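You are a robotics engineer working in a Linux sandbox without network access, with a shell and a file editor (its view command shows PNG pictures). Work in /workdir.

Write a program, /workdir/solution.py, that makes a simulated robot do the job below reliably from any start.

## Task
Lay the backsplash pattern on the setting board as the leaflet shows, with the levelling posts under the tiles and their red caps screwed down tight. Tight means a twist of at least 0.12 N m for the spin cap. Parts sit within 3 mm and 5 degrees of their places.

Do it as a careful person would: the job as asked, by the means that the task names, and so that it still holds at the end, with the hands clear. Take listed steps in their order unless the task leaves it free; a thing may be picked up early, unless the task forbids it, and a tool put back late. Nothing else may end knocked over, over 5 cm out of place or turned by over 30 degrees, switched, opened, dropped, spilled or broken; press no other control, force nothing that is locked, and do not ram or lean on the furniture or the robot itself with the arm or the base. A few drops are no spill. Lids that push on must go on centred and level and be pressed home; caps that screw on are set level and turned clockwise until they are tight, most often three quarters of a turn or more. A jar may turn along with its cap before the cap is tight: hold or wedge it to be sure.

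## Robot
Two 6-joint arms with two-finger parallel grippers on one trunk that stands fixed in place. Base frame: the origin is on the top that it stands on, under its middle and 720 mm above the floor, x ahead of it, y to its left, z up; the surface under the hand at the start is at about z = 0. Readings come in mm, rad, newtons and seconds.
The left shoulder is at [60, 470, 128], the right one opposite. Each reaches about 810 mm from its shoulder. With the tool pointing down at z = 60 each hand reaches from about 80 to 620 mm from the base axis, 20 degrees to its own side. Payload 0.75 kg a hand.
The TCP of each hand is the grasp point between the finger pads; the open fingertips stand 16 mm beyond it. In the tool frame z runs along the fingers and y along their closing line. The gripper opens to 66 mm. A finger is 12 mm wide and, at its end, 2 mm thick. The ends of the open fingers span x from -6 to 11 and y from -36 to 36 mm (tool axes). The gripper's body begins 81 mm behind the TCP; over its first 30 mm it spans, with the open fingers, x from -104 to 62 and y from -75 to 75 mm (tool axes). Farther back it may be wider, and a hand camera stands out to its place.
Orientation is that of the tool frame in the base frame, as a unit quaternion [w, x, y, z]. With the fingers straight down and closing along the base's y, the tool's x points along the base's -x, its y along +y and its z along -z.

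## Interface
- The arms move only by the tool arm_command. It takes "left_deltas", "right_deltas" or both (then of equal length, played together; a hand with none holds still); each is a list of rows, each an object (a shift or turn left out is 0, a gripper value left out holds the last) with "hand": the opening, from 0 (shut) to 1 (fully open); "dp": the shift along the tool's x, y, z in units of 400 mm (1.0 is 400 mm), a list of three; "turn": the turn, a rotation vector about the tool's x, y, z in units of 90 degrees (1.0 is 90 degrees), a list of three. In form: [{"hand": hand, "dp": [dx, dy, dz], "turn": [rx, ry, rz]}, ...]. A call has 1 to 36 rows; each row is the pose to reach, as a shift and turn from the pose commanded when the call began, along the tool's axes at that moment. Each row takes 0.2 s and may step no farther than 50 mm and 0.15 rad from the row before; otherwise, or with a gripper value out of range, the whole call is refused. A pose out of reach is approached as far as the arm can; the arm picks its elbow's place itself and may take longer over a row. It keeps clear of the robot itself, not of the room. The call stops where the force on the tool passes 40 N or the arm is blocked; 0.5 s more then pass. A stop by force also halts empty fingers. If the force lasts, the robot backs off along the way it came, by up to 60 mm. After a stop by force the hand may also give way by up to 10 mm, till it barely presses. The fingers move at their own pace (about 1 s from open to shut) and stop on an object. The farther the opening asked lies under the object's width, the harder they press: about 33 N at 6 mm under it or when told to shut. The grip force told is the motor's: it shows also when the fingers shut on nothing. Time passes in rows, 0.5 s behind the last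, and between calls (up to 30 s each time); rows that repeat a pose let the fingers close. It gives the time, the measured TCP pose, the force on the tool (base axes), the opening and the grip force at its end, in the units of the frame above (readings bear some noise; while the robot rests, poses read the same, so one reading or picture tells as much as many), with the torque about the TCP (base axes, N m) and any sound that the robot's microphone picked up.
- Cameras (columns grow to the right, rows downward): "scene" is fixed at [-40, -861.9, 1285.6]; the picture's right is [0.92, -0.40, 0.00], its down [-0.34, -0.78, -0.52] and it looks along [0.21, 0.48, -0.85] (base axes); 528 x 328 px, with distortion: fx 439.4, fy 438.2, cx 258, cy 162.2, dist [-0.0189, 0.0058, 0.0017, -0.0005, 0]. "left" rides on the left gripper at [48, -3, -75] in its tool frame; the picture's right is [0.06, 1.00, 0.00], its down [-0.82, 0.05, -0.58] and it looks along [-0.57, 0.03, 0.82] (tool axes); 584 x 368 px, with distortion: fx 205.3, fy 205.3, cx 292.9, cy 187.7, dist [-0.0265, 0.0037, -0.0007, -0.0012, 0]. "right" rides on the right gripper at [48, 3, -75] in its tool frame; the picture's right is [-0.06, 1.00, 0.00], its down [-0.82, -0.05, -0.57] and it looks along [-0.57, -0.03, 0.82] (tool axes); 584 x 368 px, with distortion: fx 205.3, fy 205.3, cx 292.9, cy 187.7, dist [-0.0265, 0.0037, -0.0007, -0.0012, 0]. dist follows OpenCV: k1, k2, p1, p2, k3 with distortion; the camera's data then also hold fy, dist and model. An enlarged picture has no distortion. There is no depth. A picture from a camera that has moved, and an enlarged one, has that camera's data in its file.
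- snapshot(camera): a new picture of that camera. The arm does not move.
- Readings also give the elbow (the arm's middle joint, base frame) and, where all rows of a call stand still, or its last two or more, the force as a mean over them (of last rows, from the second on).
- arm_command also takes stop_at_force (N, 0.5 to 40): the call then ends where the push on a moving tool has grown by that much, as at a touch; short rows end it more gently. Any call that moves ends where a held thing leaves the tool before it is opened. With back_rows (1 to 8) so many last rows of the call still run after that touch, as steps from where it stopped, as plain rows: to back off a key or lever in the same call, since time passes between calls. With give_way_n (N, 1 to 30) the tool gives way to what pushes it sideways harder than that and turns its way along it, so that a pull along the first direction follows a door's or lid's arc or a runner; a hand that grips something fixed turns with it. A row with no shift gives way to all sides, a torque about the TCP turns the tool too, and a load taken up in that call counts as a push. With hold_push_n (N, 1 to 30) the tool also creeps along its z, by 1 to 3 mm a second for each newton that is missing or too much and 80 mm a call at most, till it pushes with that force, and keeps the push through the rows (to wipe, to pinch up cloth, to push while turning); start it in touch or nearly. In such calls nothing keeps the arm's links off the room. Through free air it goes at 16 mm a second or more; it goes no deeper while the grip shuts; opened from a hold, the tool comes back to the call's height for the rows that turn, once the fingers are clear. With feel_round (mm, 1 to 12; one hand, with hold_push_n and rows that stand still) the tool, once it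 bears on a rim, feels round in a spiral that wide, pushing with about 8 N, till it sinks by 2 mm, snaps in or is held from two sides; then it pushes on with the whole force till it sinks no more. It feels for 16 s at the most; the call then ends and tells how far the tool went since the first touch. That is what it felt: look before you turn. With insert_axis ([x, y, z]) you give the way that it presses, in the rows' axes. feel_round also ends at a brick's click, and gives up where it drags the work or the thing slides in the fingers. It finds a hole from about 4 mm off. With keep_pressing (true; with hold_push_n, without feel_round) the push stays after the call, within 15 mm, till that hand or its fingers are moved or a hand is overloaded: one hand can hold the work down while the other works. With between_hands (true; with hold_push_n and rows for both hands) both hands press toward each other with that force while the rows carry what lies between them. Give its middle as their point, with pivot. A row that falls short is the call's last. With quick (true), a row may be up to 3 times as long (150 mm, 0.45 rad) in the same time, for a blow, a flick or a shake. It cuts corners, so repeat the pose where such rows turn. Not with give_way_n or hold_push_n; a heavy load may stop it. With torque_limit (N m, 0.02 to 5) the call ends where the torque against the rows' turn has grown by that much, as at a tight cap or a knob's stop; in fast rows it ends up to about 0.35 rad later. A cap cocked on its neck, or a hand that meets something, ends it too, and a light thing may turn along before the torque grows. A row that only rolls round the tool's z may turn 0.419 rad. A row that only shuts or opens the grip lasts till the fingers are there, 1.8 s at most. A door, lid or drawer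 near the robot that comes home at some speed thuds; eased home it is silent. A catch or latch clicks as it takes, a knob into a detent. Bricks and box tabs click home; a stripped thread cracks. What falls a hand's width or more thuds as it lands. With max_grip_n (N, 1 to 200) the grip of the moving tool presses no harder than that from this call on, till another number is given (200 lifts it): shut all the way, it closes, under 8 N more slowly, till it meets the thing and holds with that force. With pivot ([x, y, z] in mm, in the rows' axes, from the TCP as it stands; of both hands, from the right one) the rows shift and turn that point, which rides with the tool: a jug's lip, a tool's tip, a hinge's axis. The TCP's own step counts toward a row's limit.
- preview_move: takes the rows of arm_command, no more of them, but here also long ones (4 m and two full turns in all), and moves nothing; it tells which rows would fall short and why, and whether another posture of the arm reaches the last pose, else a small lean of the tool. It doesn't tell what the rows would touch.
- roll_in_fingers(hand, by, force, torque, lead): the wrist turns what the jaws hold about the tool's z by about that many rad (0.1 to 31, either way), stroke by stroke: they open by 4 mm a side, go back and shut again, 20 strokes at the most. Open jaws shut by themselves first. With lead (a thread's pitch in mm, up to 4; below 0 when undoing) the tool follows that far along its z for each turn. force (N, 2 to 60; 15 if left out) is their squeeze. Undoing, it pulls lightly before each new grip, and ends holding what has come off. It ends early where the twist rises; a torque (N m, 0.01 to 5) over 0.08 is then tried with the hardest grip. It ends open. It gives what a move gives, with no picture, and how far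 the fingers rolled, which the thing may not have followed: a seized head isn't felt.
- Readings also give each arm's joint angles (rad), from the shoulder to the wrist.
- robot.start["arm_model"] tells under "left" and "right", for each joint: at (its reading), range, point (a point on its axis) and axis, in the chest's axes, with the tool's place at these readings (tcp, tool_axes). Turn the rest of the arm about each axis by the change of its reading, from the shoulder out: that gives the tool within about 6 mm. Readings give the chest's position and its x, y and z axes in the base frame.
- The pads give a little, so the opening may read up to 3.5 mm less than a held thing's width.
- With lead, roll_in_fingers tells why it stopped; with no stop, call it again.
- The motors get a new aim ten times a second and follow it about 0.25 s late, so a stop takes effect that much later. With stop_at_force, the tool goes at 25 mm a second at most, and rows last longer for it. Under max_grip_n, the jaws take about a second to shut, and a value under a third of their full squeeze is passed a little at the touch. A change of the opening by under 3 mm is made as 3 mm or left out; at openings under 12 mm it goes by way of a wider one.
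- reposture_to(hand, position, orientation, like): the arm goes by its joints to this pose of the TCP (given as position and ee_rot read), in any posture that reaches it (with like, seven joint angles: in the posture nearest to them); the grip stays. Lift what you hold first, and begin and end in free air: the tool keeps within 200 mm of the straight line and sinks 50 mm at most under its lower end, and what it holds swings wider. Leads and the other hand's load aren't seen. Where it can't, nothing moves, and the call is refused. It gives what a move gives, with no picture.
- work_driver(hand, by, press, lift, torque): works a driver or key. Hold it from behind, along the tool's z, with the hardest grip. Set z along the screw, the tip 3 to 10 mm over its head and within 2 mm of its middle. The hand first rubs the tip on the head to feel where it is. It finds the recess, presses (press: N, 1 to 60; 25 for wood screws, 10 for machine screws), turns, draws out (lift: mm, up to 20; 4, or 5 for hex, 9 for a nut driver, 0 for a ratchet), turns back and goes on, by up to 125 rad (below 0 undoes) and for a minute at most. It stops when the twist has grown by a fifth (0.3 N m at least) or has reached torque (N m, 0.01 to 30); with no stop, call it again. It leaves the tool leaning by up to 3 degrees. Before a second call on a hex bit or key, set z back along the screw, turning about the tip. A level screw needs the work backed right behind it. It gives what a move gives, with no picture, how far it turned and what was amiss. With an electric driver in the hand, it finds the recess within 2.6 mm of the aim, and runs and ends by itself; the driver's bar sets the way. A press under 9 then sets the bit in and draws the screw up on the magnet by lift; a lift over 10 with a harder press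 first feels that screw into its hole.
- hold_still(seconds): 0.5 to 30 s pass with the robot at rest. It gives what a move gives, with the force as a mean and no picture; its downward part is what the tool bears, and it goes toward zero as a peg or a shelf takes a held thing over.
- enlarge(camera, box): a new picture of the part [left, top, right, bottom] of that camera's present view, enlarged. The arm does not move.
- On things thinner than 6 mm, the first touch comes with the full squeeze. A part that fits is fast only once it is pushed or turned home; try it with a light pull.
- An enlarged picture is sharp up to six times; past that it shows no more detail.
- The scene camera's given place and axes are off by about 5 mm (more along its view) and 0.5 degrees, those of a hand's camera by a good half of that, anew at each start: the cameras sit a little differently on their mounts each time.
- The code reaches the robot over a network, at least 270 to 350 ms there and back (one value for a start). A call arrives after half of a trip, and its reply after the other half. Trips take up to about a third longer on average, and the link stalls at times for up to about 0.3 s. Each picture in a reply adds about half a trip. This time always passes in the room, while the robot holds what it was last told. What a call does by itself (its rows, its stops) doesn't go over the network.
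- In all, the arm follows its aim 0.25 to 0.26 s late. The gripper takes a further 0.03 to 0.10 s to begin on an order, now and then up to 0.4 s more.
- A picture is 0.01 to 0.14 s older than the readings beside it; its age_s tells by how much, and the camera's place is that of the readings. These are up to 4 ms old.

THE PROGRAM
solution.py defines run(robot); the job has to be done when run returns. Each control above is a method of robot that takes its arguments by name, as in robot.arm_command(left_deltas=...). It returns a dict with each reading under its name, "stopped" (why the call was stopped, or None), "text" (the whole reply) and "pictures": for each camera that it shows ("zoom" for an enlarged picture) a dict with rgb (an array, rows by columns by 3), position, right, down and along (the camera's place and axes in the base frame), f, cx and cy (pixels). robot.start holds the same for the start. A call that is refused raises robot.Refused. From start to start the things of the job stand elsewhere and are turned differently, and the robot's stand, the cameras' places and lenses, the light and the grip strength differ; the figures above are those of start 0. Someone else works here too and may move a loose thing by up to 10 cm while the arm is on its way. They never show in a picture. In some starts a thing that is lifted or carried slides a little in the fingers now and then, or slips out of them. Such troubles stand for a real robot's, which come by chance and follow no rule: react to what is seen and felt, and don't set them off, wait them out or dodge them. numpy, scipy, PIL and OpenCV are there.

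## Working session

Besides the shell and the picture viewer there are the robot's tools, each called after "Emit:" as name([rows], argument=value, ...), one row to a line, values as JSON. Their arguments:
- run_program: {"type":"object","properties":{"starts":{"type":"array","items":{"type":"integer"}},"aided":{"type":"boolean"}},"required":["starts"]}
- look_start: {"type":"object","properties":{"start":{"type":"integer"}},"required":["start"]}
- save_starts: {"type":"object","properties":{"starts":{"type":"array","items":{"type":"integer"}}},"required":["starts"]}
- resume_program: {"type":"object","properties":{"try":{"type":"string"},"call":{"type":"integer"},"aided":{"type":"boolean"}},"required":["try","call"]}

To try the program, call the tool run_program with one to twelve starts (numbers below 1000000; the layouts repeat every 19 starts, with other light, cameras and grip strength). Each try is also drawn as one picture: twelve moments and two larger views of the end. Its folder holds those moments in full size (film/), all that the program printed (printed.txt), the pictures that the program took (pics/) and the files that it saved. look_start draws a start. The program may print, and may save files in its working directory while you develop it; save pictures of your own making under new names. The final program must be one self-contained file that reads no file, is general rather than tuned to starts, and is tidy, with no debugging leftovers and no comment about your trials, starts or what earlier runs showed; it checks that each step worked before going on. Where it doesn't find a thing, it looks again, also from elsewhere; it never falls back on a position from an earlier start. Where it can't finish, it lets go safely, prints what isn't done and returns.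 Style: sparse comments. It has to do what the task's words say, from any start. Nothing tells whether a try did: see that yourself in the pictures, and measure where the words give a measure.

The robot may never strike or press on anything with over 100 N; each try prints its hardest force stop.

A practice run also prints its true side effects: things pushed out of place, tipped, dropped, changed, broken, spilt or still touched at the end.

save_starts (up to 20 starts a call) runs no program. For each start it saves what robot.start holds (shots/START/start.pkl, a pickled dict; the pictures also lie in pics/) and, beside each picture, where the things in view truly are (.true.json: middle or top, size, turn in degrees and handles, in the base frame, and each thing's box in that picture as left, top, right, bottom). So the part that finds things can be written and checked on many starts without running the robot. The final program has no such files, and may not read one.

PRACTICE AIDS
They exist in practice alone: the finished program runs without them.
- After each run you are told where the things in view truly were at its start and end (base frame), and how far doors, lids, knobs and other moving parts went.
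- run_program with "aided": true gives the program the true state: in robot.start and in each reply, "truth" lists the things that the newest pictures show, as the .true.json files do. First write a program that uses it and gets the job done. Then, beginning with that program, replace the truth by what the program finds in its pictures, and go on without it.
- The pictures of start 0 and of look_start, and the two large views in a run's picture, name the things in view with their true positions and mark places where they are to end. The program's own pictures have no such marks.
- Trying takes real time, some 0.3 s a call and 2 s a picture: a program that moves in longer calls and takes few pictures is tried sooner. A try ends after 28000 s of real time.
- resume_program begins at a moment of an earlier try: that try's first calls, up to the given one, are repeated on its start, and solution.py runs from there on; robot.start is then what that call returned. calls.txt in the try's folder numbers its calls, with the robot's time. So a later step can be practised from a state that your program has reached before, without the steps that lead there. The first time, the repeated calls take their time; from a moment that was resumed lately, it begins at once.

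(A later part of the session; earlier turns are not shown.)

```bash
cd /workdir; ls -R runs/002_start0 | head -80; cat runs/002_start0/calls.txt; cat runs/002_start0/printed.txt | cut -c1-300 | head -80
```

```text
runs/002_start0:
calls.txt
film
film.png
pics
printed.txt
solution.py

runs/002_start0/film:
00_0s.png
01_0s.png
02_6s.png
03_6s.png
04_6s.png
05_6s.png
06_6s.png
07_11s.png
08_11s.png
09_11s.png
10_15s.png
11_15s.png

runs/002_start0/pics:
000_left.json
000_left.png
000_right.json
000_right.png
000_scene.json
000_scene.png
004_scene.json
004_scene.png
005_zoom.json
005_zoom.png
007_right.json
007_right.png
008_zoom.json
008_zoom.png
009_zoom.json
009_zoom.png
010_zoom.json
010_zoom.png
013_right.json
013_right.png
014_zoom.json
014_zoom.png
015_zoom.json
015_zoom.png
1 2.7 s arm_command
2 5.5 s arm_command
3 5.9 s snapshot
4 6.3 s enlarge
5 9.5 s arm_command
6 9.9 s snapshot
7 10.4 s enlarge
8 10.9 s enlarge
9 11.3 s enlarge
10 13.6 s arm_command
11 13.9 s snapshot
12 14.4 s enlarge
13 14.9 s enlarge
left [300. 400. 250.] -> time_s: 2.7
left_position: [299.4, 399.8, 248.8]
left_ee_rot: [-0.004, -0.001, 1.0, -0.005]
left_contact_force: [8.1, -2.5, 5.4]
left_wrist_torque: [0.16, 0.31, -0.02]
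left_opening: 66.0
left_gripper_force: 0.0
left_joint angles: [0.278, -0.356, 0.0, 1.866, 0.01, 1.637, 0.279]
left_elbow: [12.9, 483.0, 430.0]
right_position: [329.3, -126.4, 216.4]
right_ee_rot: [-0.004, -0.002, 1.0, -0.007]
right_contact_force: [0.1, 0.0, -0.4]
right_wrist_torque: [0.14, -0.03, -0.01]
right_opening: 66.0
right_gripper_force: 0.1
right_joint angles: [0.906, 0.279, 0.0, 1.237, -0.002, 1.641, 0.902]
right_elbow: [146.1, -360.1, 400.0]
left joints allow a turn about the tool's z of: [3.316, -2.793]
chest position: [-0.2, -0.0, 128.0]
chest axes: [[1.0, 0.0, 0.0], [0.0, 1.0, 0.0], [0.0, 0.0, 1.0]] ['stopped', 'text', 'time_s', 'left_position', 'left_ee_rot', 'left_contact_force', 'left_wrist_torque', 'left_opening', 'left_gripper_force', 'left_joint angles', 'left_elbow', 'right_position', 'right_ee_rot', 'right_contact_force', '
right [ 300. -400.  250.] -> time_s: 5.5
left_position: [299.0, 399.8, 248.6]
left_ee_rot: [-0.004, -0.001, 1.0, -0.005]
left_contact_force: [7.3, -1.7, 4.4]
left_wrist_torque: [0.16, 0.23, 0.0]
left_opening: 66.0
left_gripper_force: 0.0
left_joint angles: [0.276, -0.358, 0.0, 1.868, 0.012, 1.637, 0.278]
left_elbow: [12.1, 484.0, 430.1]
right_position: [302.0, -400.0, 248.5]
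right_ee_rot: [-0.001, 0.002, 1.0, 0.004]
right_contact_force: [9.1, 2.5, 4.5]
right_wrist_torque: [0.02, -0.38, -0.01]
right_opening: 66.0
right_gripper_force: 0.1
right_joint angles: [0.276, -0.353, 0.0, 1.862, 0.009, 1.63, 0.279]
right_elbow: [14.0, -483.1, 429.9]
right joints allow a turn about the tool's z of: [2.793, -3.316]
chest position: [-0.2, -0.0, 128.0]
chest axes: [[1.0, 0.0, 0.0], [0.0, 1.0, 0.0], [0.0, 0.0, 1.0]] ['stopped', 'text', 'time_s', 'left_position', 'left_ee_rot', 'left_contact_force', 'left_wrist_torque', 'left_opening', 'left_gripper_force', 'left_joint angles', 'left_elbow', 'right_position', 'right_ee_rot', 'right_contact_force', '
{'position': array([ -40. , -861.9, 1285.6]), 'right': array([ 0.9163, -0.4004,  0.    ]), 'down': array([-0.3419, -0.7825, -0.5203]), 'along': array([ 0.2083,  0.4768, -0.854 ]), 'f': 840.4, 'cx': 67.7, 'cy': 294.1, 'age_s': 0.094, 'rgb': (328, 528, 3)}
right [ 480. -140.  200.] -> time_s: 9.5
left_position: [299.0, 400.3, 248.6]
left_ee_rot: [-0.004, 0.0, 1.0, -0.005]
left_contact_force: [2.9, -2.1, 0.6]
left_wrist_torque: [0.08, 0.03, 0.04]
left_opening: 66.0
left_gripper_force: 0.1
left_joint angles: [0.274, -0.36, 0.0, 1.869, 0.012, 1.635, 0.276]
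left_elbow: [12.1, 483.1, 430.1]
right_position: [475.6, -143.1, 199.1]
right_ee_rot: [0.252, 0.001, 0.968, -0.002]
right_contact_force: [-9.3, -9.4, -3.0]
right_wrist_torque: [-0.19, 0.34, -0.15]
right_opening: 66.0
right_gripper_force: 0.1
right_joint angles: [0.799, 0.346, 0.0, 1.281, -0.391, 1.176, 0.89]
right_elbow: [169.8, -357.1, 389.9]
right joints allow a turn about the tool's z of: [2.094, -3.84]
chest position: [-0.2, -0.0, 128.0]
chest axes: [[1.0, 0.0, 0.0], [0.0, 1.0, 0.0], [0.0, 0.0, 1.0]] ['stopped', 'text', 'time_s', 'left_position', 'left_ee_rot', 'left_contact_force', 'left_wrist_torque', 'left_opening', 'left_gripper_force', 'left_joint angles', 'left_elbow', 'right_position', 'right_ee_rot', 'right_contact_force', '
taken
{'position': array([ 397.2, -138.9,  241.3]), 'right': array([0.0524, 0.9981, 0.0323]), 'down': array([ 0.4287, -0.0516,  0.9019]), 'along': array([ 0.902 , -0.0334, -0.4306]), 'f': 301.3, 'cx': 291.8, 'cy': 289.3, 'age_s': 0.101, 'rgb': (372, 584, 3)}
{'position': array([ 397.3, -138.9,  241.3]), 'right': array([0.0524, 0.9981, 0.0325]), 'down': array([ 0.4285, -0.0517,  0.902 ]), 'along': array([ 0.9021, -0.0333, -0.4304]), 'f': 414.7, 'cx': 292.9, 'cy': 181.0, 'age_s': 0.101, 'rgb': (372, 584, 3)}
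{'position': array([ 397.4, -138.8,  241.4]), 'right': array([0.0523, 0.9981, 0.0326]), 'down': array([ 0.4283, -0.0519,  0.9021]), 'along': array([ 0.9022, -0.0333, -0.4302]), 'f': 409.5, 'cx': 292.5, 'cy': -12.1, 'age_s': 0.091, 'rgb': (372, 584, 3)}
right [ 330. -100.  120.] -> time_s: 13.6
left_position: [299.0, 400.4, 248.6]
left_ee_rot: [-0.003, 0.0, 1.0, -0.005]
left_contact_force: [4.5, -1.2, 1.8]
left_wrist_torque: [0.07, 0.05, 0.04]
left_opening: 66.0
left_gripper_force: 0.1
left_joint angles: [0.274, -0.36, 0.0, 1.869, 0.012, 1.635, 0.274]
left_elbow: [12.1, 484.1, 430.1]
right_position: [333.0, -98.1, 125.2]
right_ee_rot: [0.007, 0.0, 1.0, 0.007]
right_contact_force: [1.1, 1.7, 3.3]
right_wrist_torque: [0.18, -0.28, 0.04]
right_opening: 66.0
right_gripper_force: 0.1
```

View /workdir/runs/002_start0/film.png

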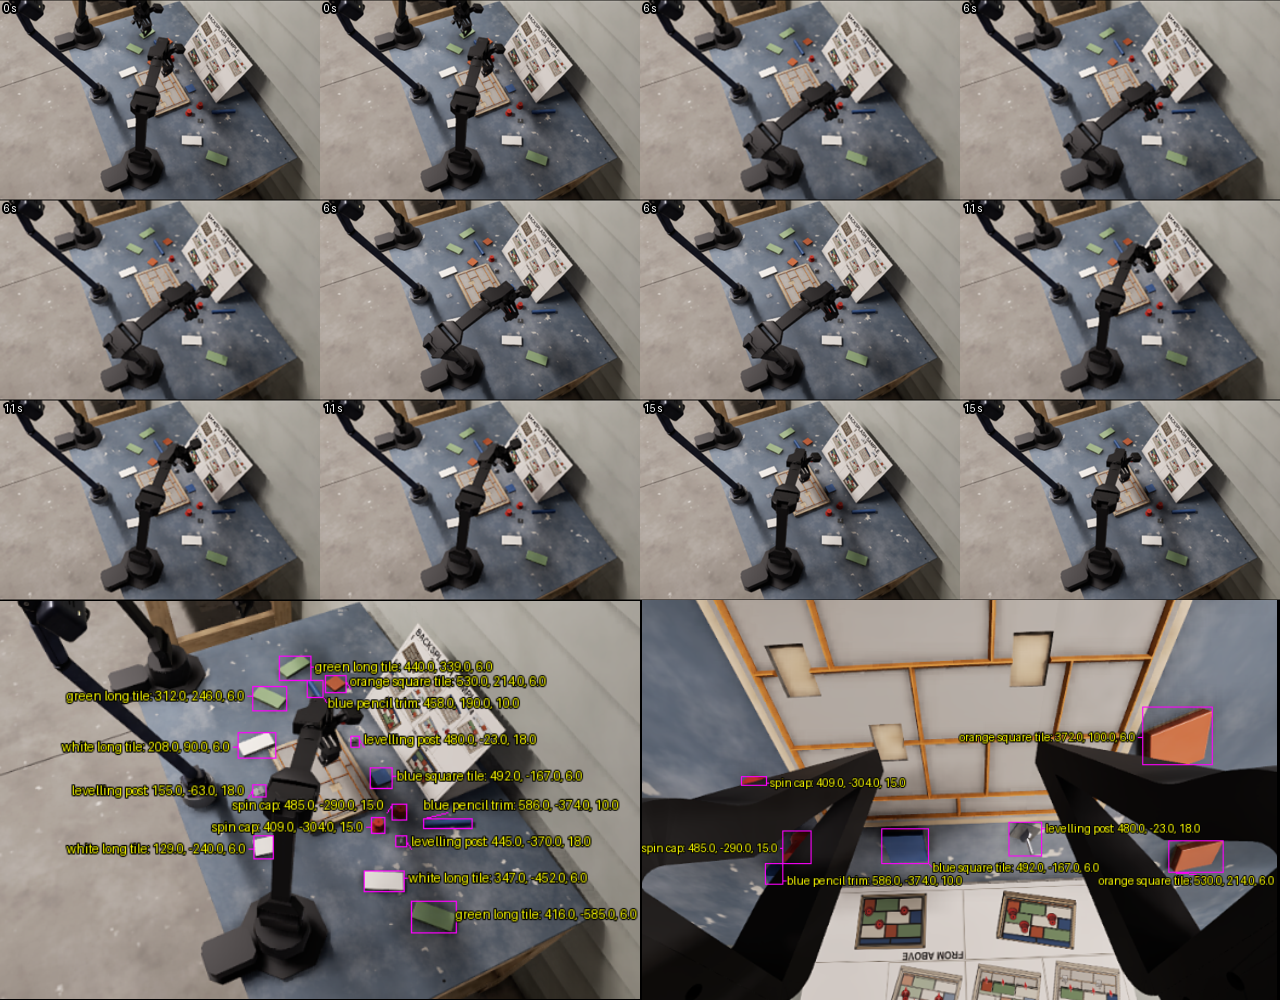

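```bash
cd /workdir; mkdir -p dev; cat > dev/mont.py <<'EOF'
import sys
from PIL import Image, ImageDraw
def mont(files,out,cols=2,rot=False,scale=1.0):
    ims=[Image.open(f).convert('RGB') for f in files]
    if rot: ims=[i.rotate(180) for i in ims]
    if scale!=1: ims=[i.resize((int(i.size[0]*scale),int(i.size[1]*scale)),Image.LANCZOS) for i in ims]
    W=max(i.size[0] for i in ims);H=max(i.size[1] for i in ims)
    o=Image.new('RGB',(W*cols,H*((len(ims)+cols-1)//cols)))
    for k,i in enumerate(ims):
        o.paste(i,((k%cols)*W,(k//cols)*H))
        ImageDraw.Draw(o).text(((k%cols)*W+3,(k//cols)*H+3),files[k].split('/')[-1],fill=(255,255,0))
    o.save(out)
if __name__=='__main__':
    a=sys.argv[1:]
    mont(a[4:],a[0],int(a[1]),a[2]=='1',float(a[3]))
EOF
P=runs/002_start0/pics; python3 dev/mont.py /tmp/m.png 2 1 1.3 $P/007_right.png $P/008_zoom.png $P/009_zoom.png $P/010_zoom.png $P/014_zoom.png $P/015_zoom.png
```

```text
(no output)
```

View /tmp/m.png

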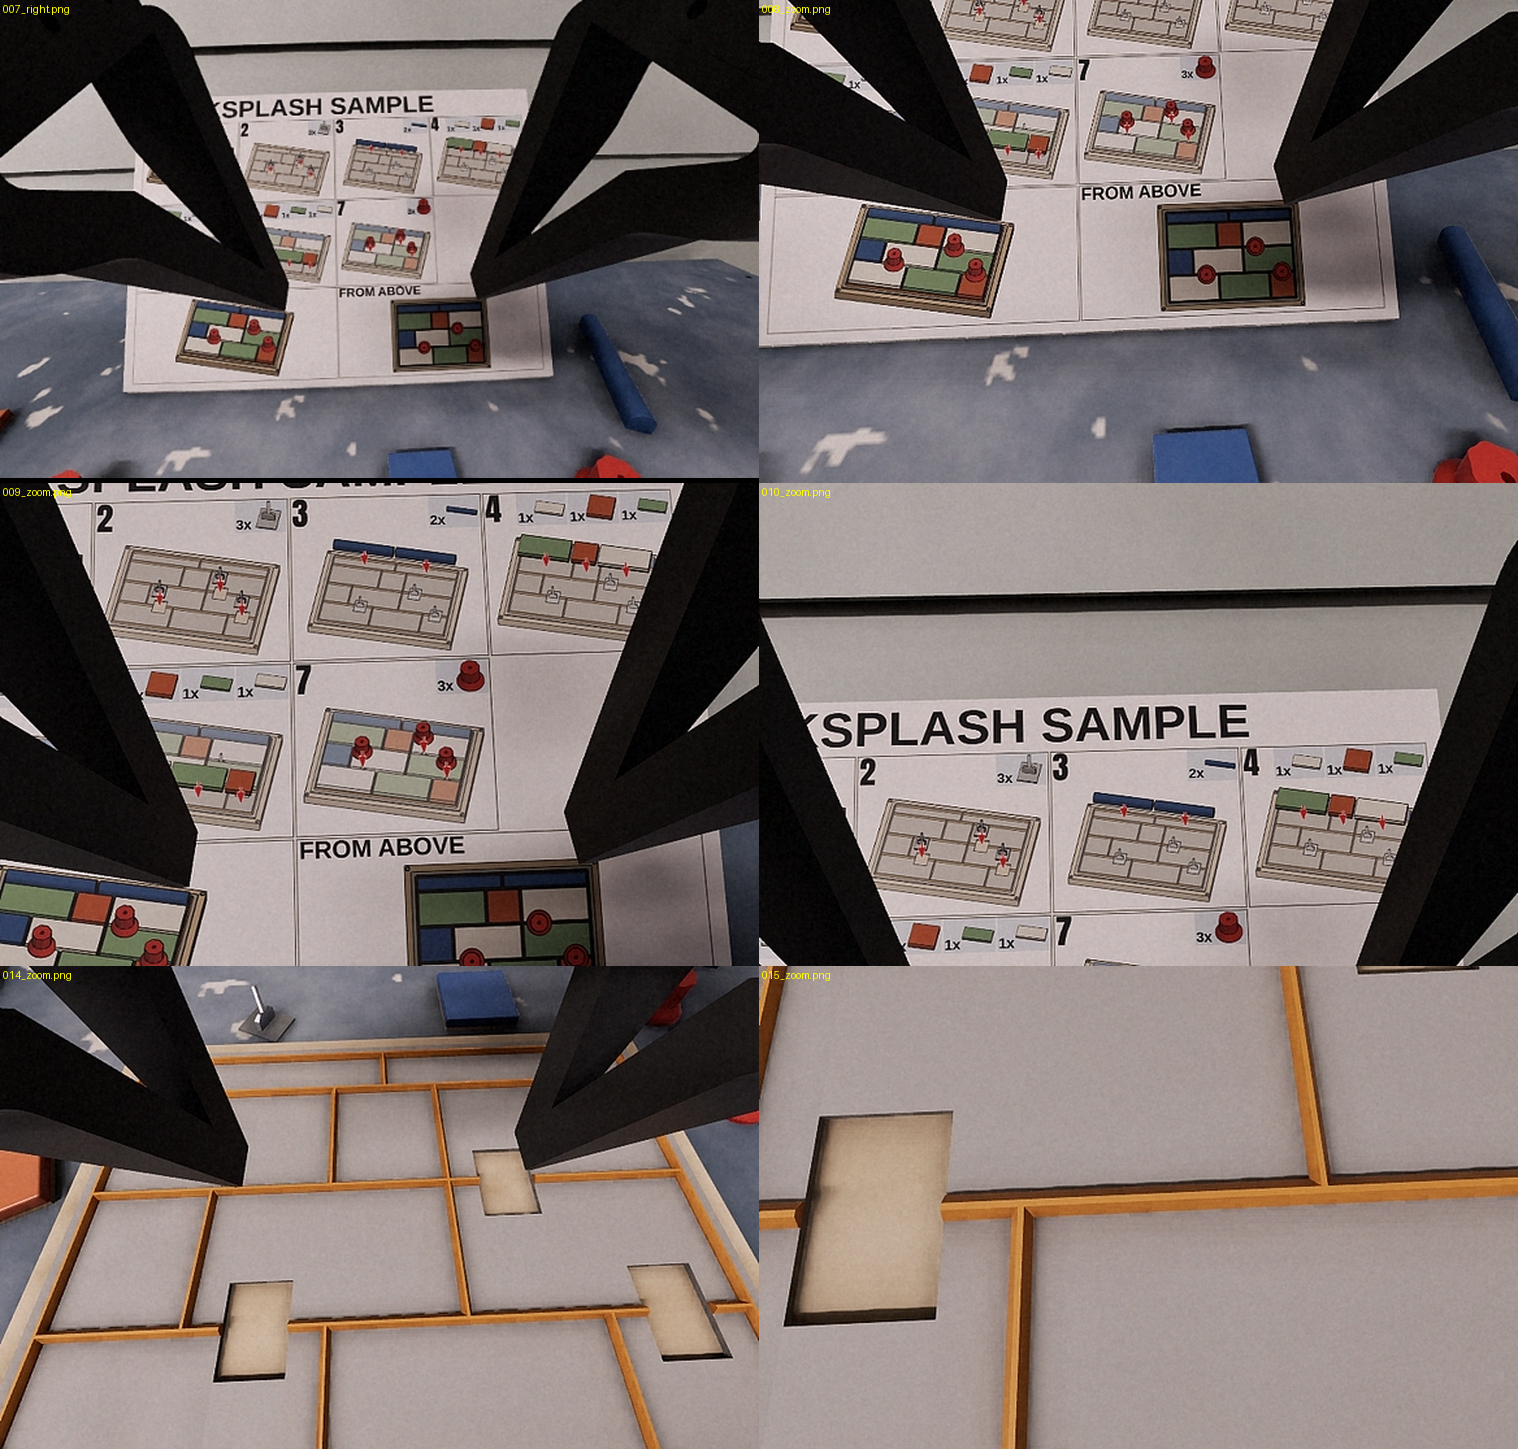

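```bash
cd /workdir; python3 - <<'EOF'
import sys; sys.path.insert(0,'dev')
from mont import mont
mont([f'shots/{s}/pics/000_right.png' for s in range(0,9)],'/tmp/a.png',3,True)
mont([f'shots/{s}/pics/000_right.png' for s in range(9,19)],'/tmp/b.png',3,True)
import pickle
for s in range(19):
    d=pickle.load(open(f'shots/{s}/start.pkl','rb'))
    print(s,d['left_position'],d['right_position'],d['right_ee_rot'],d['chest position'],d['arm_model']['left']['point'][0],d['arm_model']['right']['point'][0],[ (c,round(d['pictures'][c]['f']),d['pictures'][c]['rgb'].shape[:2]) for c in ('scene','left','right')],d['pictures']['scene']['position'])
EOF
```

```text
0 [328.5, 127.9, 264.0] [329.1, -126.2, 216.4] [-0.004, -0.002, 1.0, -0.006] [-0.2, -0.0, 128.0] [60.0, 470.0, -48.0] [60.0, -470.0, -48.0] [('scene', 439, (328, 528)), ('left', 205, (368, 584)), ('right', 205, (368, 584))] [ -40.  -861.9 1285.6]
1 [335.6, 106.9, 216.4] [310.4, -166.9, 264.7] [-0.005, -0.003, 1.0, -0.006] [-0.0, 0.2, 128.0] [60.0, 470.0, -48.0] [60.0, -470.0, -48.0] [('scene', 439, (328, 528)), ('left', 205, (368, 584)), ('right', 205, (368, 584))] [-121.   793.2 1278.6]
2 [361.1, 208.0, 216.7] [343.1, -80.7, 215.4] [-0.005, -0.002, 1.0, -0.007] [0.2, 0.2, 128.1] [60.0, 470.0, -48.0] [60.0, -470.0, -48.0] [('scene', 439, (328, 528)), ('left', 205, (368, 584)), ('right', 205, (368, 584))] [ -248.7 -1058.1  1038.3]
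3 [298.0, 189.3, 252.2] [336.2, -104.8, 216.4] [-0.004, -0.003, 1.0, -0.006] [0.0, -0.1, 128.1] [60.0, 470.0, -48.0] [60.0, -470.0, -48.0] [('scene', 439, (328, 528)), ('left', 205, (368, 584)), ('right', 205, (368, 584))] [-435.6 -894.2 1524.6]
4 [323.7, 139.5, 248.4] [322.2, -720.1, 207.8] [-0.011, 0.002, 1.0, 0.009] [-0.0, -0.0, 128.1] [60.0, 470.0, -48.0] [60.0, -470.0, -48.0] [('scene', 439, (328, 528)), ('left', 205, (368, 584)), ('right', 205, (368, 584))] [ -378.9 -1498.2  1153.4]
5 [313.8, 162.0, 266.1] [325.5, -136.2, 217.0] [-0.004, -0.002, 1.0, -0.005] [0.1, 0.0, 128.2] [60.0, 470.0, -48.0] [60.0, -470.0, -48.0] [('scene', 439, (328, 528)), ('left', 205, (368, 584)), ('right', 205, (368, 584))] [ -390.5 -1117.3  1434. ]
6 [372.6, 187.1, 217.1] [328.9, -128.1, 216.8] [-0.004, -0.003, 1.0, -0.005] [0.0, -0.0, 128.1] [60.0, 470.0, -48.0] [60.0, -470.0, -48.0] [('scene', 439, (328, 528)), ('left', 205, (368, 584)), ('right', 205, (368, 584))] [ -244.7 -1043.3  1520.9]
7 [310.4, 168.2, 238.5] [314.3, -159.2, 217.4] [-0.004, -0.003, 1.0, -0.005] [0.1, -0.0, 128.0] [60.0, 470.0, -48.0] [60.0, -470.0, -48.0] [('scene', 439, (328, 528)), ('left', 205, (368, 584)), ('right', 205, (368, 584))] [-256.9 -703.  1272.4]
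8 [309.2, 171.2, 279.3] [323.6, -140.2, 265.2] [-0.005, -0.003, 1.0, -0.004] [-0.0, -0.1, 127.9] [60.0, 470.0, -48.0] [60.0, -470.0, -48.0] [('scene', 439, (328, 528)), ('left', 205, (368, 584)), ('right', 205, (368, 584))] [ -78.1 -139.3 1441.8]
9 [305.1, 406.2, 322.5] [288.6, 7.8, 215.0] [-0.004, -0.002, 1.0, -0.007] [-0.0, -0.0, 127.8] [60.0, 470.0, -48.0] [60.0, -470.0, -48.0] [('scene', 439, (328, 528)), ('left', 205, (368, 584)), ('right', 205, (368, 584))] [ -103.9 -1022.7   953.6]
10 [368.5, 195.6, 216.9] [347.3, -60.8, 215.5] [-0.005, -0.003, 1.0, -0.007] [0.0, -0.1, 127.9] [60.0, 470.0, -48.0] [60.0, -470.0, -48.0] [('scene', 439, (328, 528)), ('left', 205, (368, 584)), ('right', 205, (368, 584))] [-530.7 -787.8  853.2]
11 [404.7, 263.9, 217.0] [347.0, -64.4, 240.5] [-0.005, -0.002, 1.0, -0.007] [-0.1, 0.1, 128.1] [60.0, 470.0, -48.0] [60.0, -470.0, -48.0] [('scene', 439, (328, 528)), ('left', 205, (368, 584)), ('right', 205, (368, 584))] [-307.4 -918.8 1528. ]
12 [405.3, 375.5, 254.8] [288.8, -11.0, 215.9] [-0.004, -0.002, 1.0, -0.008] [-0.1, -0.0, 128.1] [60.0, 470.0, -48.0] [60.0, -470.0, -48.0] [('scene', 439, (328, 528)), ('left', 205, (368, 584)), ('right', 205, (368, 584))] [-658.9 1005.8 1351.9]
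13 [347.1, 59.7, 215.6] [338.9, -244.0, 258.5] [-0.005, -0.002, 1.0, -0.004] [0.2, 0.0, 128.2] [60.0, 470.0, -48.0] [60.0, -470.0, -48.0] [('scene', 439, (328, 528)), ('left', 205, (368, 584)), ('right', 205, (368, 584))] [-276.3 1128.8 1541.4]
14 [304.8, 178.6, 276.1] [335.8, -107.9, 216.0] [-0.005, -0.003, 1.0, -0.006] [0.1, -0.1, 127.9] [60.0, 470.0, -48.0] [60.0, -470.0, -48.0] [('scene', 439, (328, 528)), ('left', 205, (368, 584)), ('right', 205, (368, 584))] [-516.6 1018.3 1346. ]
15 [329.1, 126.5, 216.7] [326.3, -133.8, 245.7] [-0.005, -0.002, 1.0, -0.006] [0.0, 0.0, 128.0] [60.0, 470.0, -48.0] [60.0, -470.0, -48.0] [('scene', 439, (328, 528)), ('left', 205, (368, 584)), ('right', 205, (368, 584))] [-169.   890.8 1108.6]
16 [348.0, 53.8, 215.7] [307.5, -174.0, 261.8] [-0.003, -0.001, 1.0, -0.006] [0.2, -0.1, 128.0] [60.0, 470.0, -48.0] [60.0, -470.0, -48.0] [('scene', 439, (328, 528)), ('left', 205, (368, 584)), ('right', 205, (368, 584))] [-490.2  986.6 1403.7]
17 [350.3, 44.5, 215.2] [301.0, -185.0, 288.6] [-0.004, -0.003, 1.0, -0.005] [-0.1, 0.2, 127.9] [60.0, 470.0, -48.0] [60.0, -470.0, -48.0] [('scene', 439, (328, 528)), ('left', 205, (368, 584)), ('right', 205, (368, 584))] [-187.9  745.  1069.5]
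18 [368.6, 195.4, 217.2] [335.2, -109.7, 216.5] [-0.005, -0.002, 1.0, -0.006] [-0.1, 0.1, 128.1] [60.0, 470.0, -48.0] [60.0, -470.0, -48.0] [('scene', 439, (328, 528)), ('left', 205, (368, 584)), ('right', 205, (368, 584))] [-362.3 -796.  1084.9]
```

View /tmp/a.png

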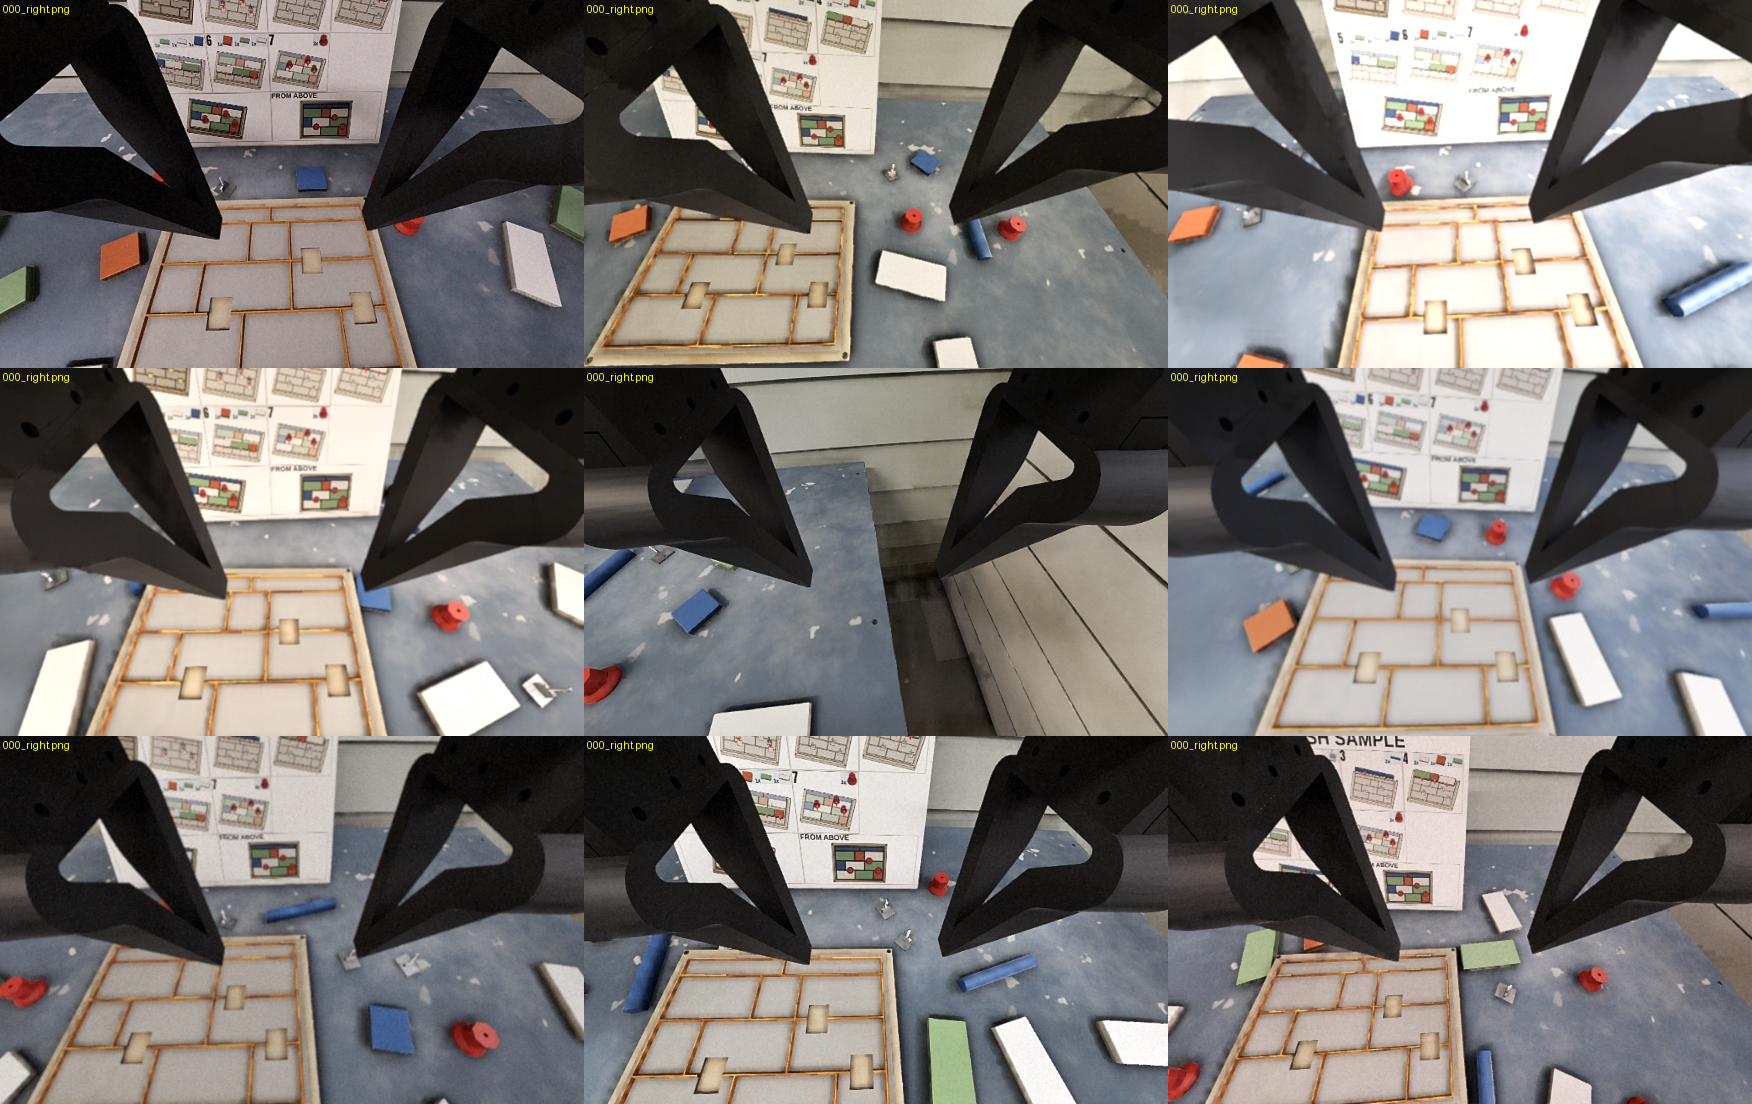

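View /tmp/b.png

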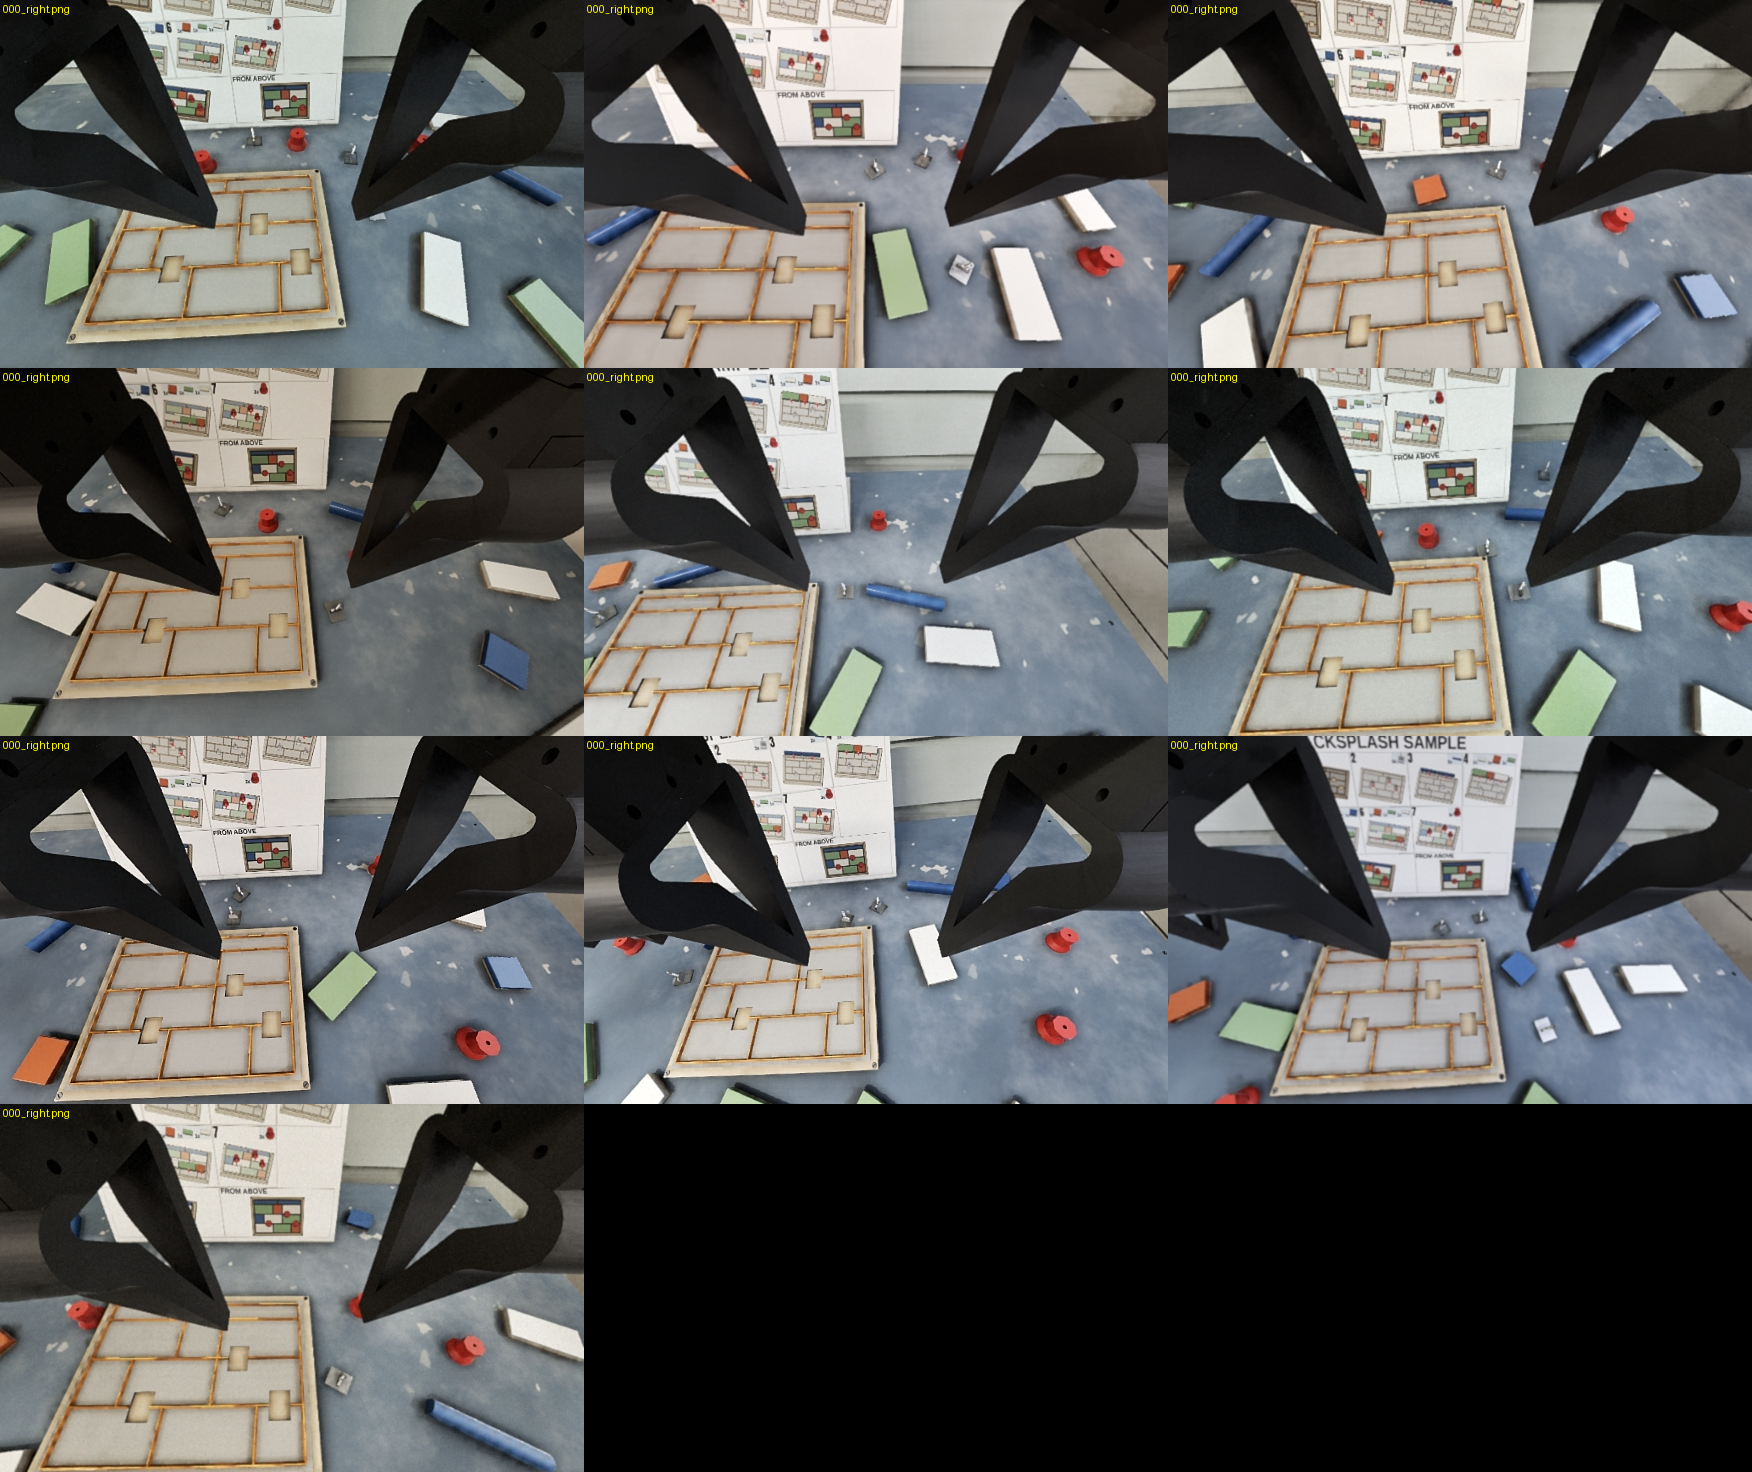

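```bash
cd /workdir; python3 - <<'EOF'
import pickle, numpy as np
from scipy.spatial.transform import Rotation as Rot
np.set_printoptions(precision=3,suppress=True,linewidth=200)
def q2R(q): return Rot.from_quat([q[1],q[2],q[3],q[0]]).as_matrix()
for s in range(19):
    d=pickle.load(open(f'shots/{s}/start.pkl','rb'))
    o=[]
    for h in ('left','right'):
        R=q2R(d[h+'_ee_rot']);p=np.array(d[h+'_position']);c=d['pictures'][h]
        o+= [np.round(R.T@(c['position']-p),1), R.T@c['along'],R.T@c['right']]
    print(s,*o[:4],c['f'],c['cx'],c['cy'],c['dist'][:2])
EOF
cat > dev/base.py <<'EOF'
import numpy as np, pickle
from scipy.spatial.transform import Rotation as Rot
np.set_printoptions(precision=2,suppress=True,linewidth=200)
def q2R(q): return Rot.from_quat([q[1],q[2],q[3],q[0]]).as_matrix()
def down(yaw=0,pitch=0,roll=0):
    return Rot.from_euler('ZYX',[yaw,pitch,roll],degrees=True).as_matrix()@np.diag([-1.,1,-1])
class P:
    def __init__(s,robot):
        s.r=robot; st=robot.start; s.log=[('start',{},st)]
        s.cmd={h:(np.array(st[h+'_position']),q2R(st[h+'_ee_rot'])) for h in ('left','right')}
        s.last=st
    def call(s,name,meta=None,**k):
        r=getattr(s.r,name)(**k); s.log.append((name,dict(k,meta=meta),r))
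        if 'left_position' in r: s.last=r
        return r
    def move(s,h,p,R=None,hand=None,step=30,hold=0,**k):
        p0,R0=s.cmd[h]; p=np.array(p,float); R=R0 if R is None else R
        dp=R0.T@(p-p0); rv=Rot.from_matrix(R0.T@R).as_rotvec()
        n=int(max(1,np.ceil(np.linalg.norm(dp)/step),np.ceil(np.linalg.norm(rv)/0.13)))
        rows=[{'dp':list(dp*(i+1)/n/400),'turn':list(rv*(i+1)/n/(np.pi/2))} for i in range(n)]
        rows+=[dict(rows[-1]) for _ in range(hold)]
        if hand is not None:
            for r in rows: r['hand']=hand
        r=s.call('arm_command',meta=(h,p,R),**{h+'_deltas':rows},**k)
        s.cmd[h]=(p,R)
        print(h,p,'->',np.array(r[h+'_position'])-p,np.degrees(Rot.from_matrix(q2R(r[h+'_ee_rot'])@R.T).as_rotvec()),r[h+'_contact_force'],r[h+'_opening'],r['stopped'])
        return r
    def snap(s,h): return s.call('snapshot',camera=h)['pictures'][h]
    def zoom(s,h,box): return s.call('enlarge',camera=h,box=[int(b) for b in box])['pictures']['zoom']
    def save(s): pickle.dump(s.log,open('log.pkl','wb'))
def proj(c,X):
    d=np.array(X,float)-c['position']; z=d@c['along']
    return np.array([c['cx']+c['f']*(d@c['right'])/z,c['cy']+c['f']*(d@c['down'])/z])
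EOF
cat > dev/p2.py <<'EOF'
def run(robot):
    p=P(robot)
    p.move('left',[300,400,250],down())
    def close(h,X,pose,R,size):
        p.move(h,pose,R,hold=2)
        c=p.snap(h); u=proj(c,X); z=(np.array(X)-c['position'])@c['along']
        w=size/z*c['f']
        box=np.array([u[0]-w*0.8,u[1]-w*0.5,u[0]+w*0.8,u[1]+w*0.5]); box=np.clip(box,0,[584,368,584,368])
        p.zoom(h,box)
    h='right'
    close(h,[480,-23,18],[460,-23,90],down(),80)
    close(h,[480,-23,18],[440,-23,70],down(0,-25),80)
    close(h,[480,-23,18],[460,-63,70],down(64,-25),80)
    p.move(h,[400,-200,120],down())
    close(h,[409,-304,15],[420,-304,90],down(),80)
    close(h,[409,-304,15],[360,-304,70],down(0,-25),80)
    close(h,[540,-356,10],[500,-345,80],down(-21,-25),70)
    p.move(h,[300,-200,120],down())
    close(h,[300,-150,15],[300,-150,70],down(),70)
    close(h,[290,-150,15],[250,-150,60],down(0,-25),60)
    close(h,[230,-200,15],[210,-200,60],down(0,-15),70)
    p.move(h,[300,-100,120],down(),hand=0.0,hold=5); p.snap(h)
    p.move(h,[300,-100,120],down(),hand=0.5,hold=5); p.snap(h)
    p.save()
EOF
cat dev/base.py dev/p2.py > solution.py
```

```text
0 [ 47.   -2.4 -74.8] [-0.574  0.036  0.818] [ 0.062  0.998 -0.   ] [ 48.9   2.7 -75. ] 205.3 292.9 187.7 [-0.026  0.004]
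1 [ 47.1  -2.1 -74.6] [-0.573  0.035  0.819] [ 0.06   0.998 -0.001] [ 48.2   2.6 -75.8] 205.3 292.9 187.7 [-0.026  0.004]
2 [ 46.8  -3.2 -74.8] [-0.576  0.034  0.817] [0.06  0.998 0.   ] [ 47.3   3.5 -75.9] 205.3 292.9 187.7 [-0.026  0.004]
3 [ 47.8  -2.4 -74.5] [-0.574  0.036  0.818] [ 0.06   0.998 -0.001] [ 47.6   2.3 -76. ] 205.3 292.9 187.7 [-0.026  0.004]
4 [ 47.7  -3.7 -75. ] [-0.575  0.034  0.818] [ 0.058  0.998 -0.001] [ 47.1   2.8 -76.1] 205.3 292.9 187.7 [-0.026  0.004]
5 [ 46.8  -2.7 -74.9] [-0.573  0.034  0.819] [0.06  0.998 0.001] [ 47.9   3.3 -75.9] 205.3 292.9 187.7 [-0.026  0.004]
6 [ 47.7  -2.5 -75. ] [-0.574  0.036  0.818] [ 0.062  0.998 -0.001] [ 48.2   2.9 -75.7] 205.3 292.9 187.7 [-0.026  0.004]
7 [ 47.3  -2.7 -75. ] [-0.572  0.035  0.819] [0.061 0.998 0.   ] [ 47.8   3.5 -75.8] 205.3 292.9 187.7 [-0.026  0.004]
8 [ 47.2  -2.7 -75. ] [-0.572  0.037  0.819] [ 0.061  0.998 -0.002] [ 47.8   3.1 -75.9] 205.3 292.9 187.7 [-0.026  0.004]
9 [ 46.6  -2.7 -74.7] [-0.574  0.035  0.818] [ 0.061  0.998 -0.001] [ 48.2   3.4 -76. ] 205.3 292.9 187.7 [-0.026  0.004]
10 [ 48.   -2.9 -75.2] [-0.572  0.035  0.82 ] [ 0.061  0.998 -0.   ] [ 47.    2.5 -75.8] 205.3 292.9 187.7 [-0.026  0.004]
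11 [ 47.9  -2.6 -74.9] [-0.574  0.037  0.818] [ 0.06   0.998 -0.002] [ 47.6   2.3 -75.5] 205.3 292.9 187.7 [-0.026  0.004]
12 [ 47.6  -3.9 -74.6] [-0.577  0.037  0.816] [ 0.062  0.998 -0.002] [ 47.2   3.3 -75.9] 205.3 292.9 187.7 [-0.026  0.004]
13 [ 47.9  -3.3 -74.8] [-0.574  0.036  0.818] [ 0.062  0.998 -0.001] [ 46.8   2.8 -75.7] 205.3 292.9 187.7 [-0.026  0.004]
14 [ 47.1  -3.6 -74.9] [-0.573  0.035  0.819] [ 0.059  0.998 -0.   ] [ 47.3   3.3 -76.2] 205.3 292.9 187.7 [-0.026  0.004]
15 [ 48.2  -2.9 -74.9] [-0.574  0.034  0.818] [0.061 0.998 0.001] [ 47.3   2.6 -75.9] 205.3 292.9 187.7 [-0.026  0.004]
16 [ 47.4  -2.1 -74.8] [-0.573  0.035  0.819] [ 0.058  0.998 -0.001] [ 48.2   2.6 -75.9] 205.3 292.9 187.7 [-0.026  0.004]
17 [ 48.3  -3.1 -74.4] [-0.573  0.033  0.819] [0.06  0.998 0.001] [ 47.2   2.2 -76.1] 205.3 292.9 187.7 [-0.026  0.004]
18 [ 47.4  -1.9 -74.8] [-0.574  0.034  0.818] [0.06  0.998 0.   ] [ 48.1   2.7 -76.2] 205.3 292.9 187.7 [-0.026  0.004]
```

Emit:
run_program(starts=[0])

```text
start 0: the program ran to its end; ended at 44 s after 34 calls; force stops 0; side effects: none; picture: runs/003_start0/film.png
truly, at the start (base frame, mm): white long tile middle [208.0, 90.0, 6.0], turned 3.0 degrees; green long tile middle [416.0, -585.0, 6.0], turned -46.0 degrees; orange square tile middle [372.0, 100.0, 6.0], turned 24.0 degrees; blue square tile middle [492.0, -167.0, 6.0], turned -179.0 degrees; white long tile middle [129.0, -240.0, 6.0], turned 169.0 degrees; green long tile middle [312.0, 246.0, 6.0], turned 124.0 degrees; green long tile middle [440.0, 339.0, 6.0], turned -163.0 degrees; orange square tile middle [530.0, 214.0, 6.0], turned 108.0 degrees; white long tile middle [347.0, -452.0, 6.0], turned -27.0 degrees; blue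 pencil trim middle [458.0, 190.0, 10.0], turned -89.0 degrees; blue pencil trim middle [586.0, -374.0, 10.0], turned -21.0 degrees; levelling post middle [155.0, -63.0, 18.0], turned 93.0 degrees; levelling post middle [480.0, -23.0, 18.0], turned -26.0 degrees; levelling post middle [445.0, -370.0, 18.0], turned -120.0 degrees; spin cap middle [409.0, -304.0, 15.0], turned 54.0 degrees; spin cap middle [485.0, -290.0, 15.0], turned -26.0 degrees
truly, at the end (base frame, mm): white long tile middle [208.0, 90.0, 6.0], turned 3.0 degrees; green long tile middle [416.0, -585.0, 6.0], turned -46.0 degrees; orange square tile middle [372.0, 100.0, 6.0], turned 24.0 degrees; blue square tile middle [492.0, -167.0, 6.0], turned -179.0 degrees; white long tile middle [129.0, -240.0, 6.0], turned 169.0 degrees; green long tile middle [312.0, 246.0, 6.0], turned 124.0 degrees; green long tile middle [440.0, 339.0, 6.0], turned -163.0 degrees; orange square tile middle [530.0, 214.0, 6.0], turned 108.0 degrees; white long tile middle [347.0, -452.0, 6.0], turned -27.0 degrees; blue pencil trim middle [458.0, 190.0, 10.0], turned -89.0 degrees; blue pencil trim middle [586.0, -374.0, 10.0], turned -21.0 degrees; levelling post middle [155.0, -63.0, 18.0], turned 93.0 degrees; levelling post middle [480.0, -23.0, 18.0], turned -26.0 degrees; levelling post middle [445.0, -370.0, 18.0], turned -120.0 degrees; spin cap middle [409.0, -304.0, 15.0], turned 54.0 degrees; spin cap middle [485.0, -290.0, 15.0], turned -26.0 degrees
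left [300. 400. 250.] -> [-0.2 -0.2 -0.6] [-0.23  0.34  0.23] [8.1, -2.7, 5.1] 66.0 None
right [460. -23.  90.] -> [-19.2 -12.5  18.6] [-0.11  0.    0.23] [-7.1, -7.4, 0.9] 66.0 None
right [440. -23.  70.] -> [-19.6 -12.9   5.5] [-1.08  0.87  0.11] [11.4, 18.5, -0.5] 66.0 None
right [460. -63.  70.] -> [-19.1 -14.6   7.4] [-0.85  0.82 -0.15] [2.3, 3.1, -4.9] 66.0 None
right [ 400. -200.  120.] -> [-17.  -11.9  13.1] [0.11 0.11 0.23] [11.5, 8.0, -0.6] 66.0 None
right [ 420. -304.   90.] -> [-17.9 -13.6  13.3] [ 0.23  0.69 -0.11] [12.8, 4.6, 0.7] 66.0 None
right [ 360. -304.   70.] -> [-17.6 -13.7  16.6] [ 0.07  0.29 -0.34] [8.1, 6.7, -0.9] 66.0 None
right [ 500. -345.   80.] -> [-22.4 -13.8  15.7] [0.57 0.47 0.21] [-10.6, -4.1, -2.2] 66.0 None
right [ 300. -200.  120.] -> [-20.  -16.8  10.5] [-0.57  0.46 -0.11] [-0.3, 0.5, -7.8] 66.0 None
right [ 300. -150.   70.] -> [-20.2 -17.2  17.2] [-0.11  0.    0.11] [-5.9, -8.6, 0.5] 66.0 None
right [ 250. -150.   60.] -> [-17.3 -13.   14.9] [-0.67  0.18 -0.15] [2.9, 11.5, -1.2] 66.0 None
right [ 210. -200.   60.] -> [-17.7 -11.4  16.5] [ 0.1  -0.4   0.13] [3.1, 10.0, -2.5] 66.0 None
right [ 300. -100.  120.] -> [-19.8 -16.   17.1] [ 0.   -0.11 -0.23] [-7.1, -10.1, -3.4] 0.0 None
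right [ 300. -100.  120.] -> [-19.8 -15.7  17.2] [ 0.    0.   -0.23] [-1.3, -1.4, -0.9] 33.0 None
```

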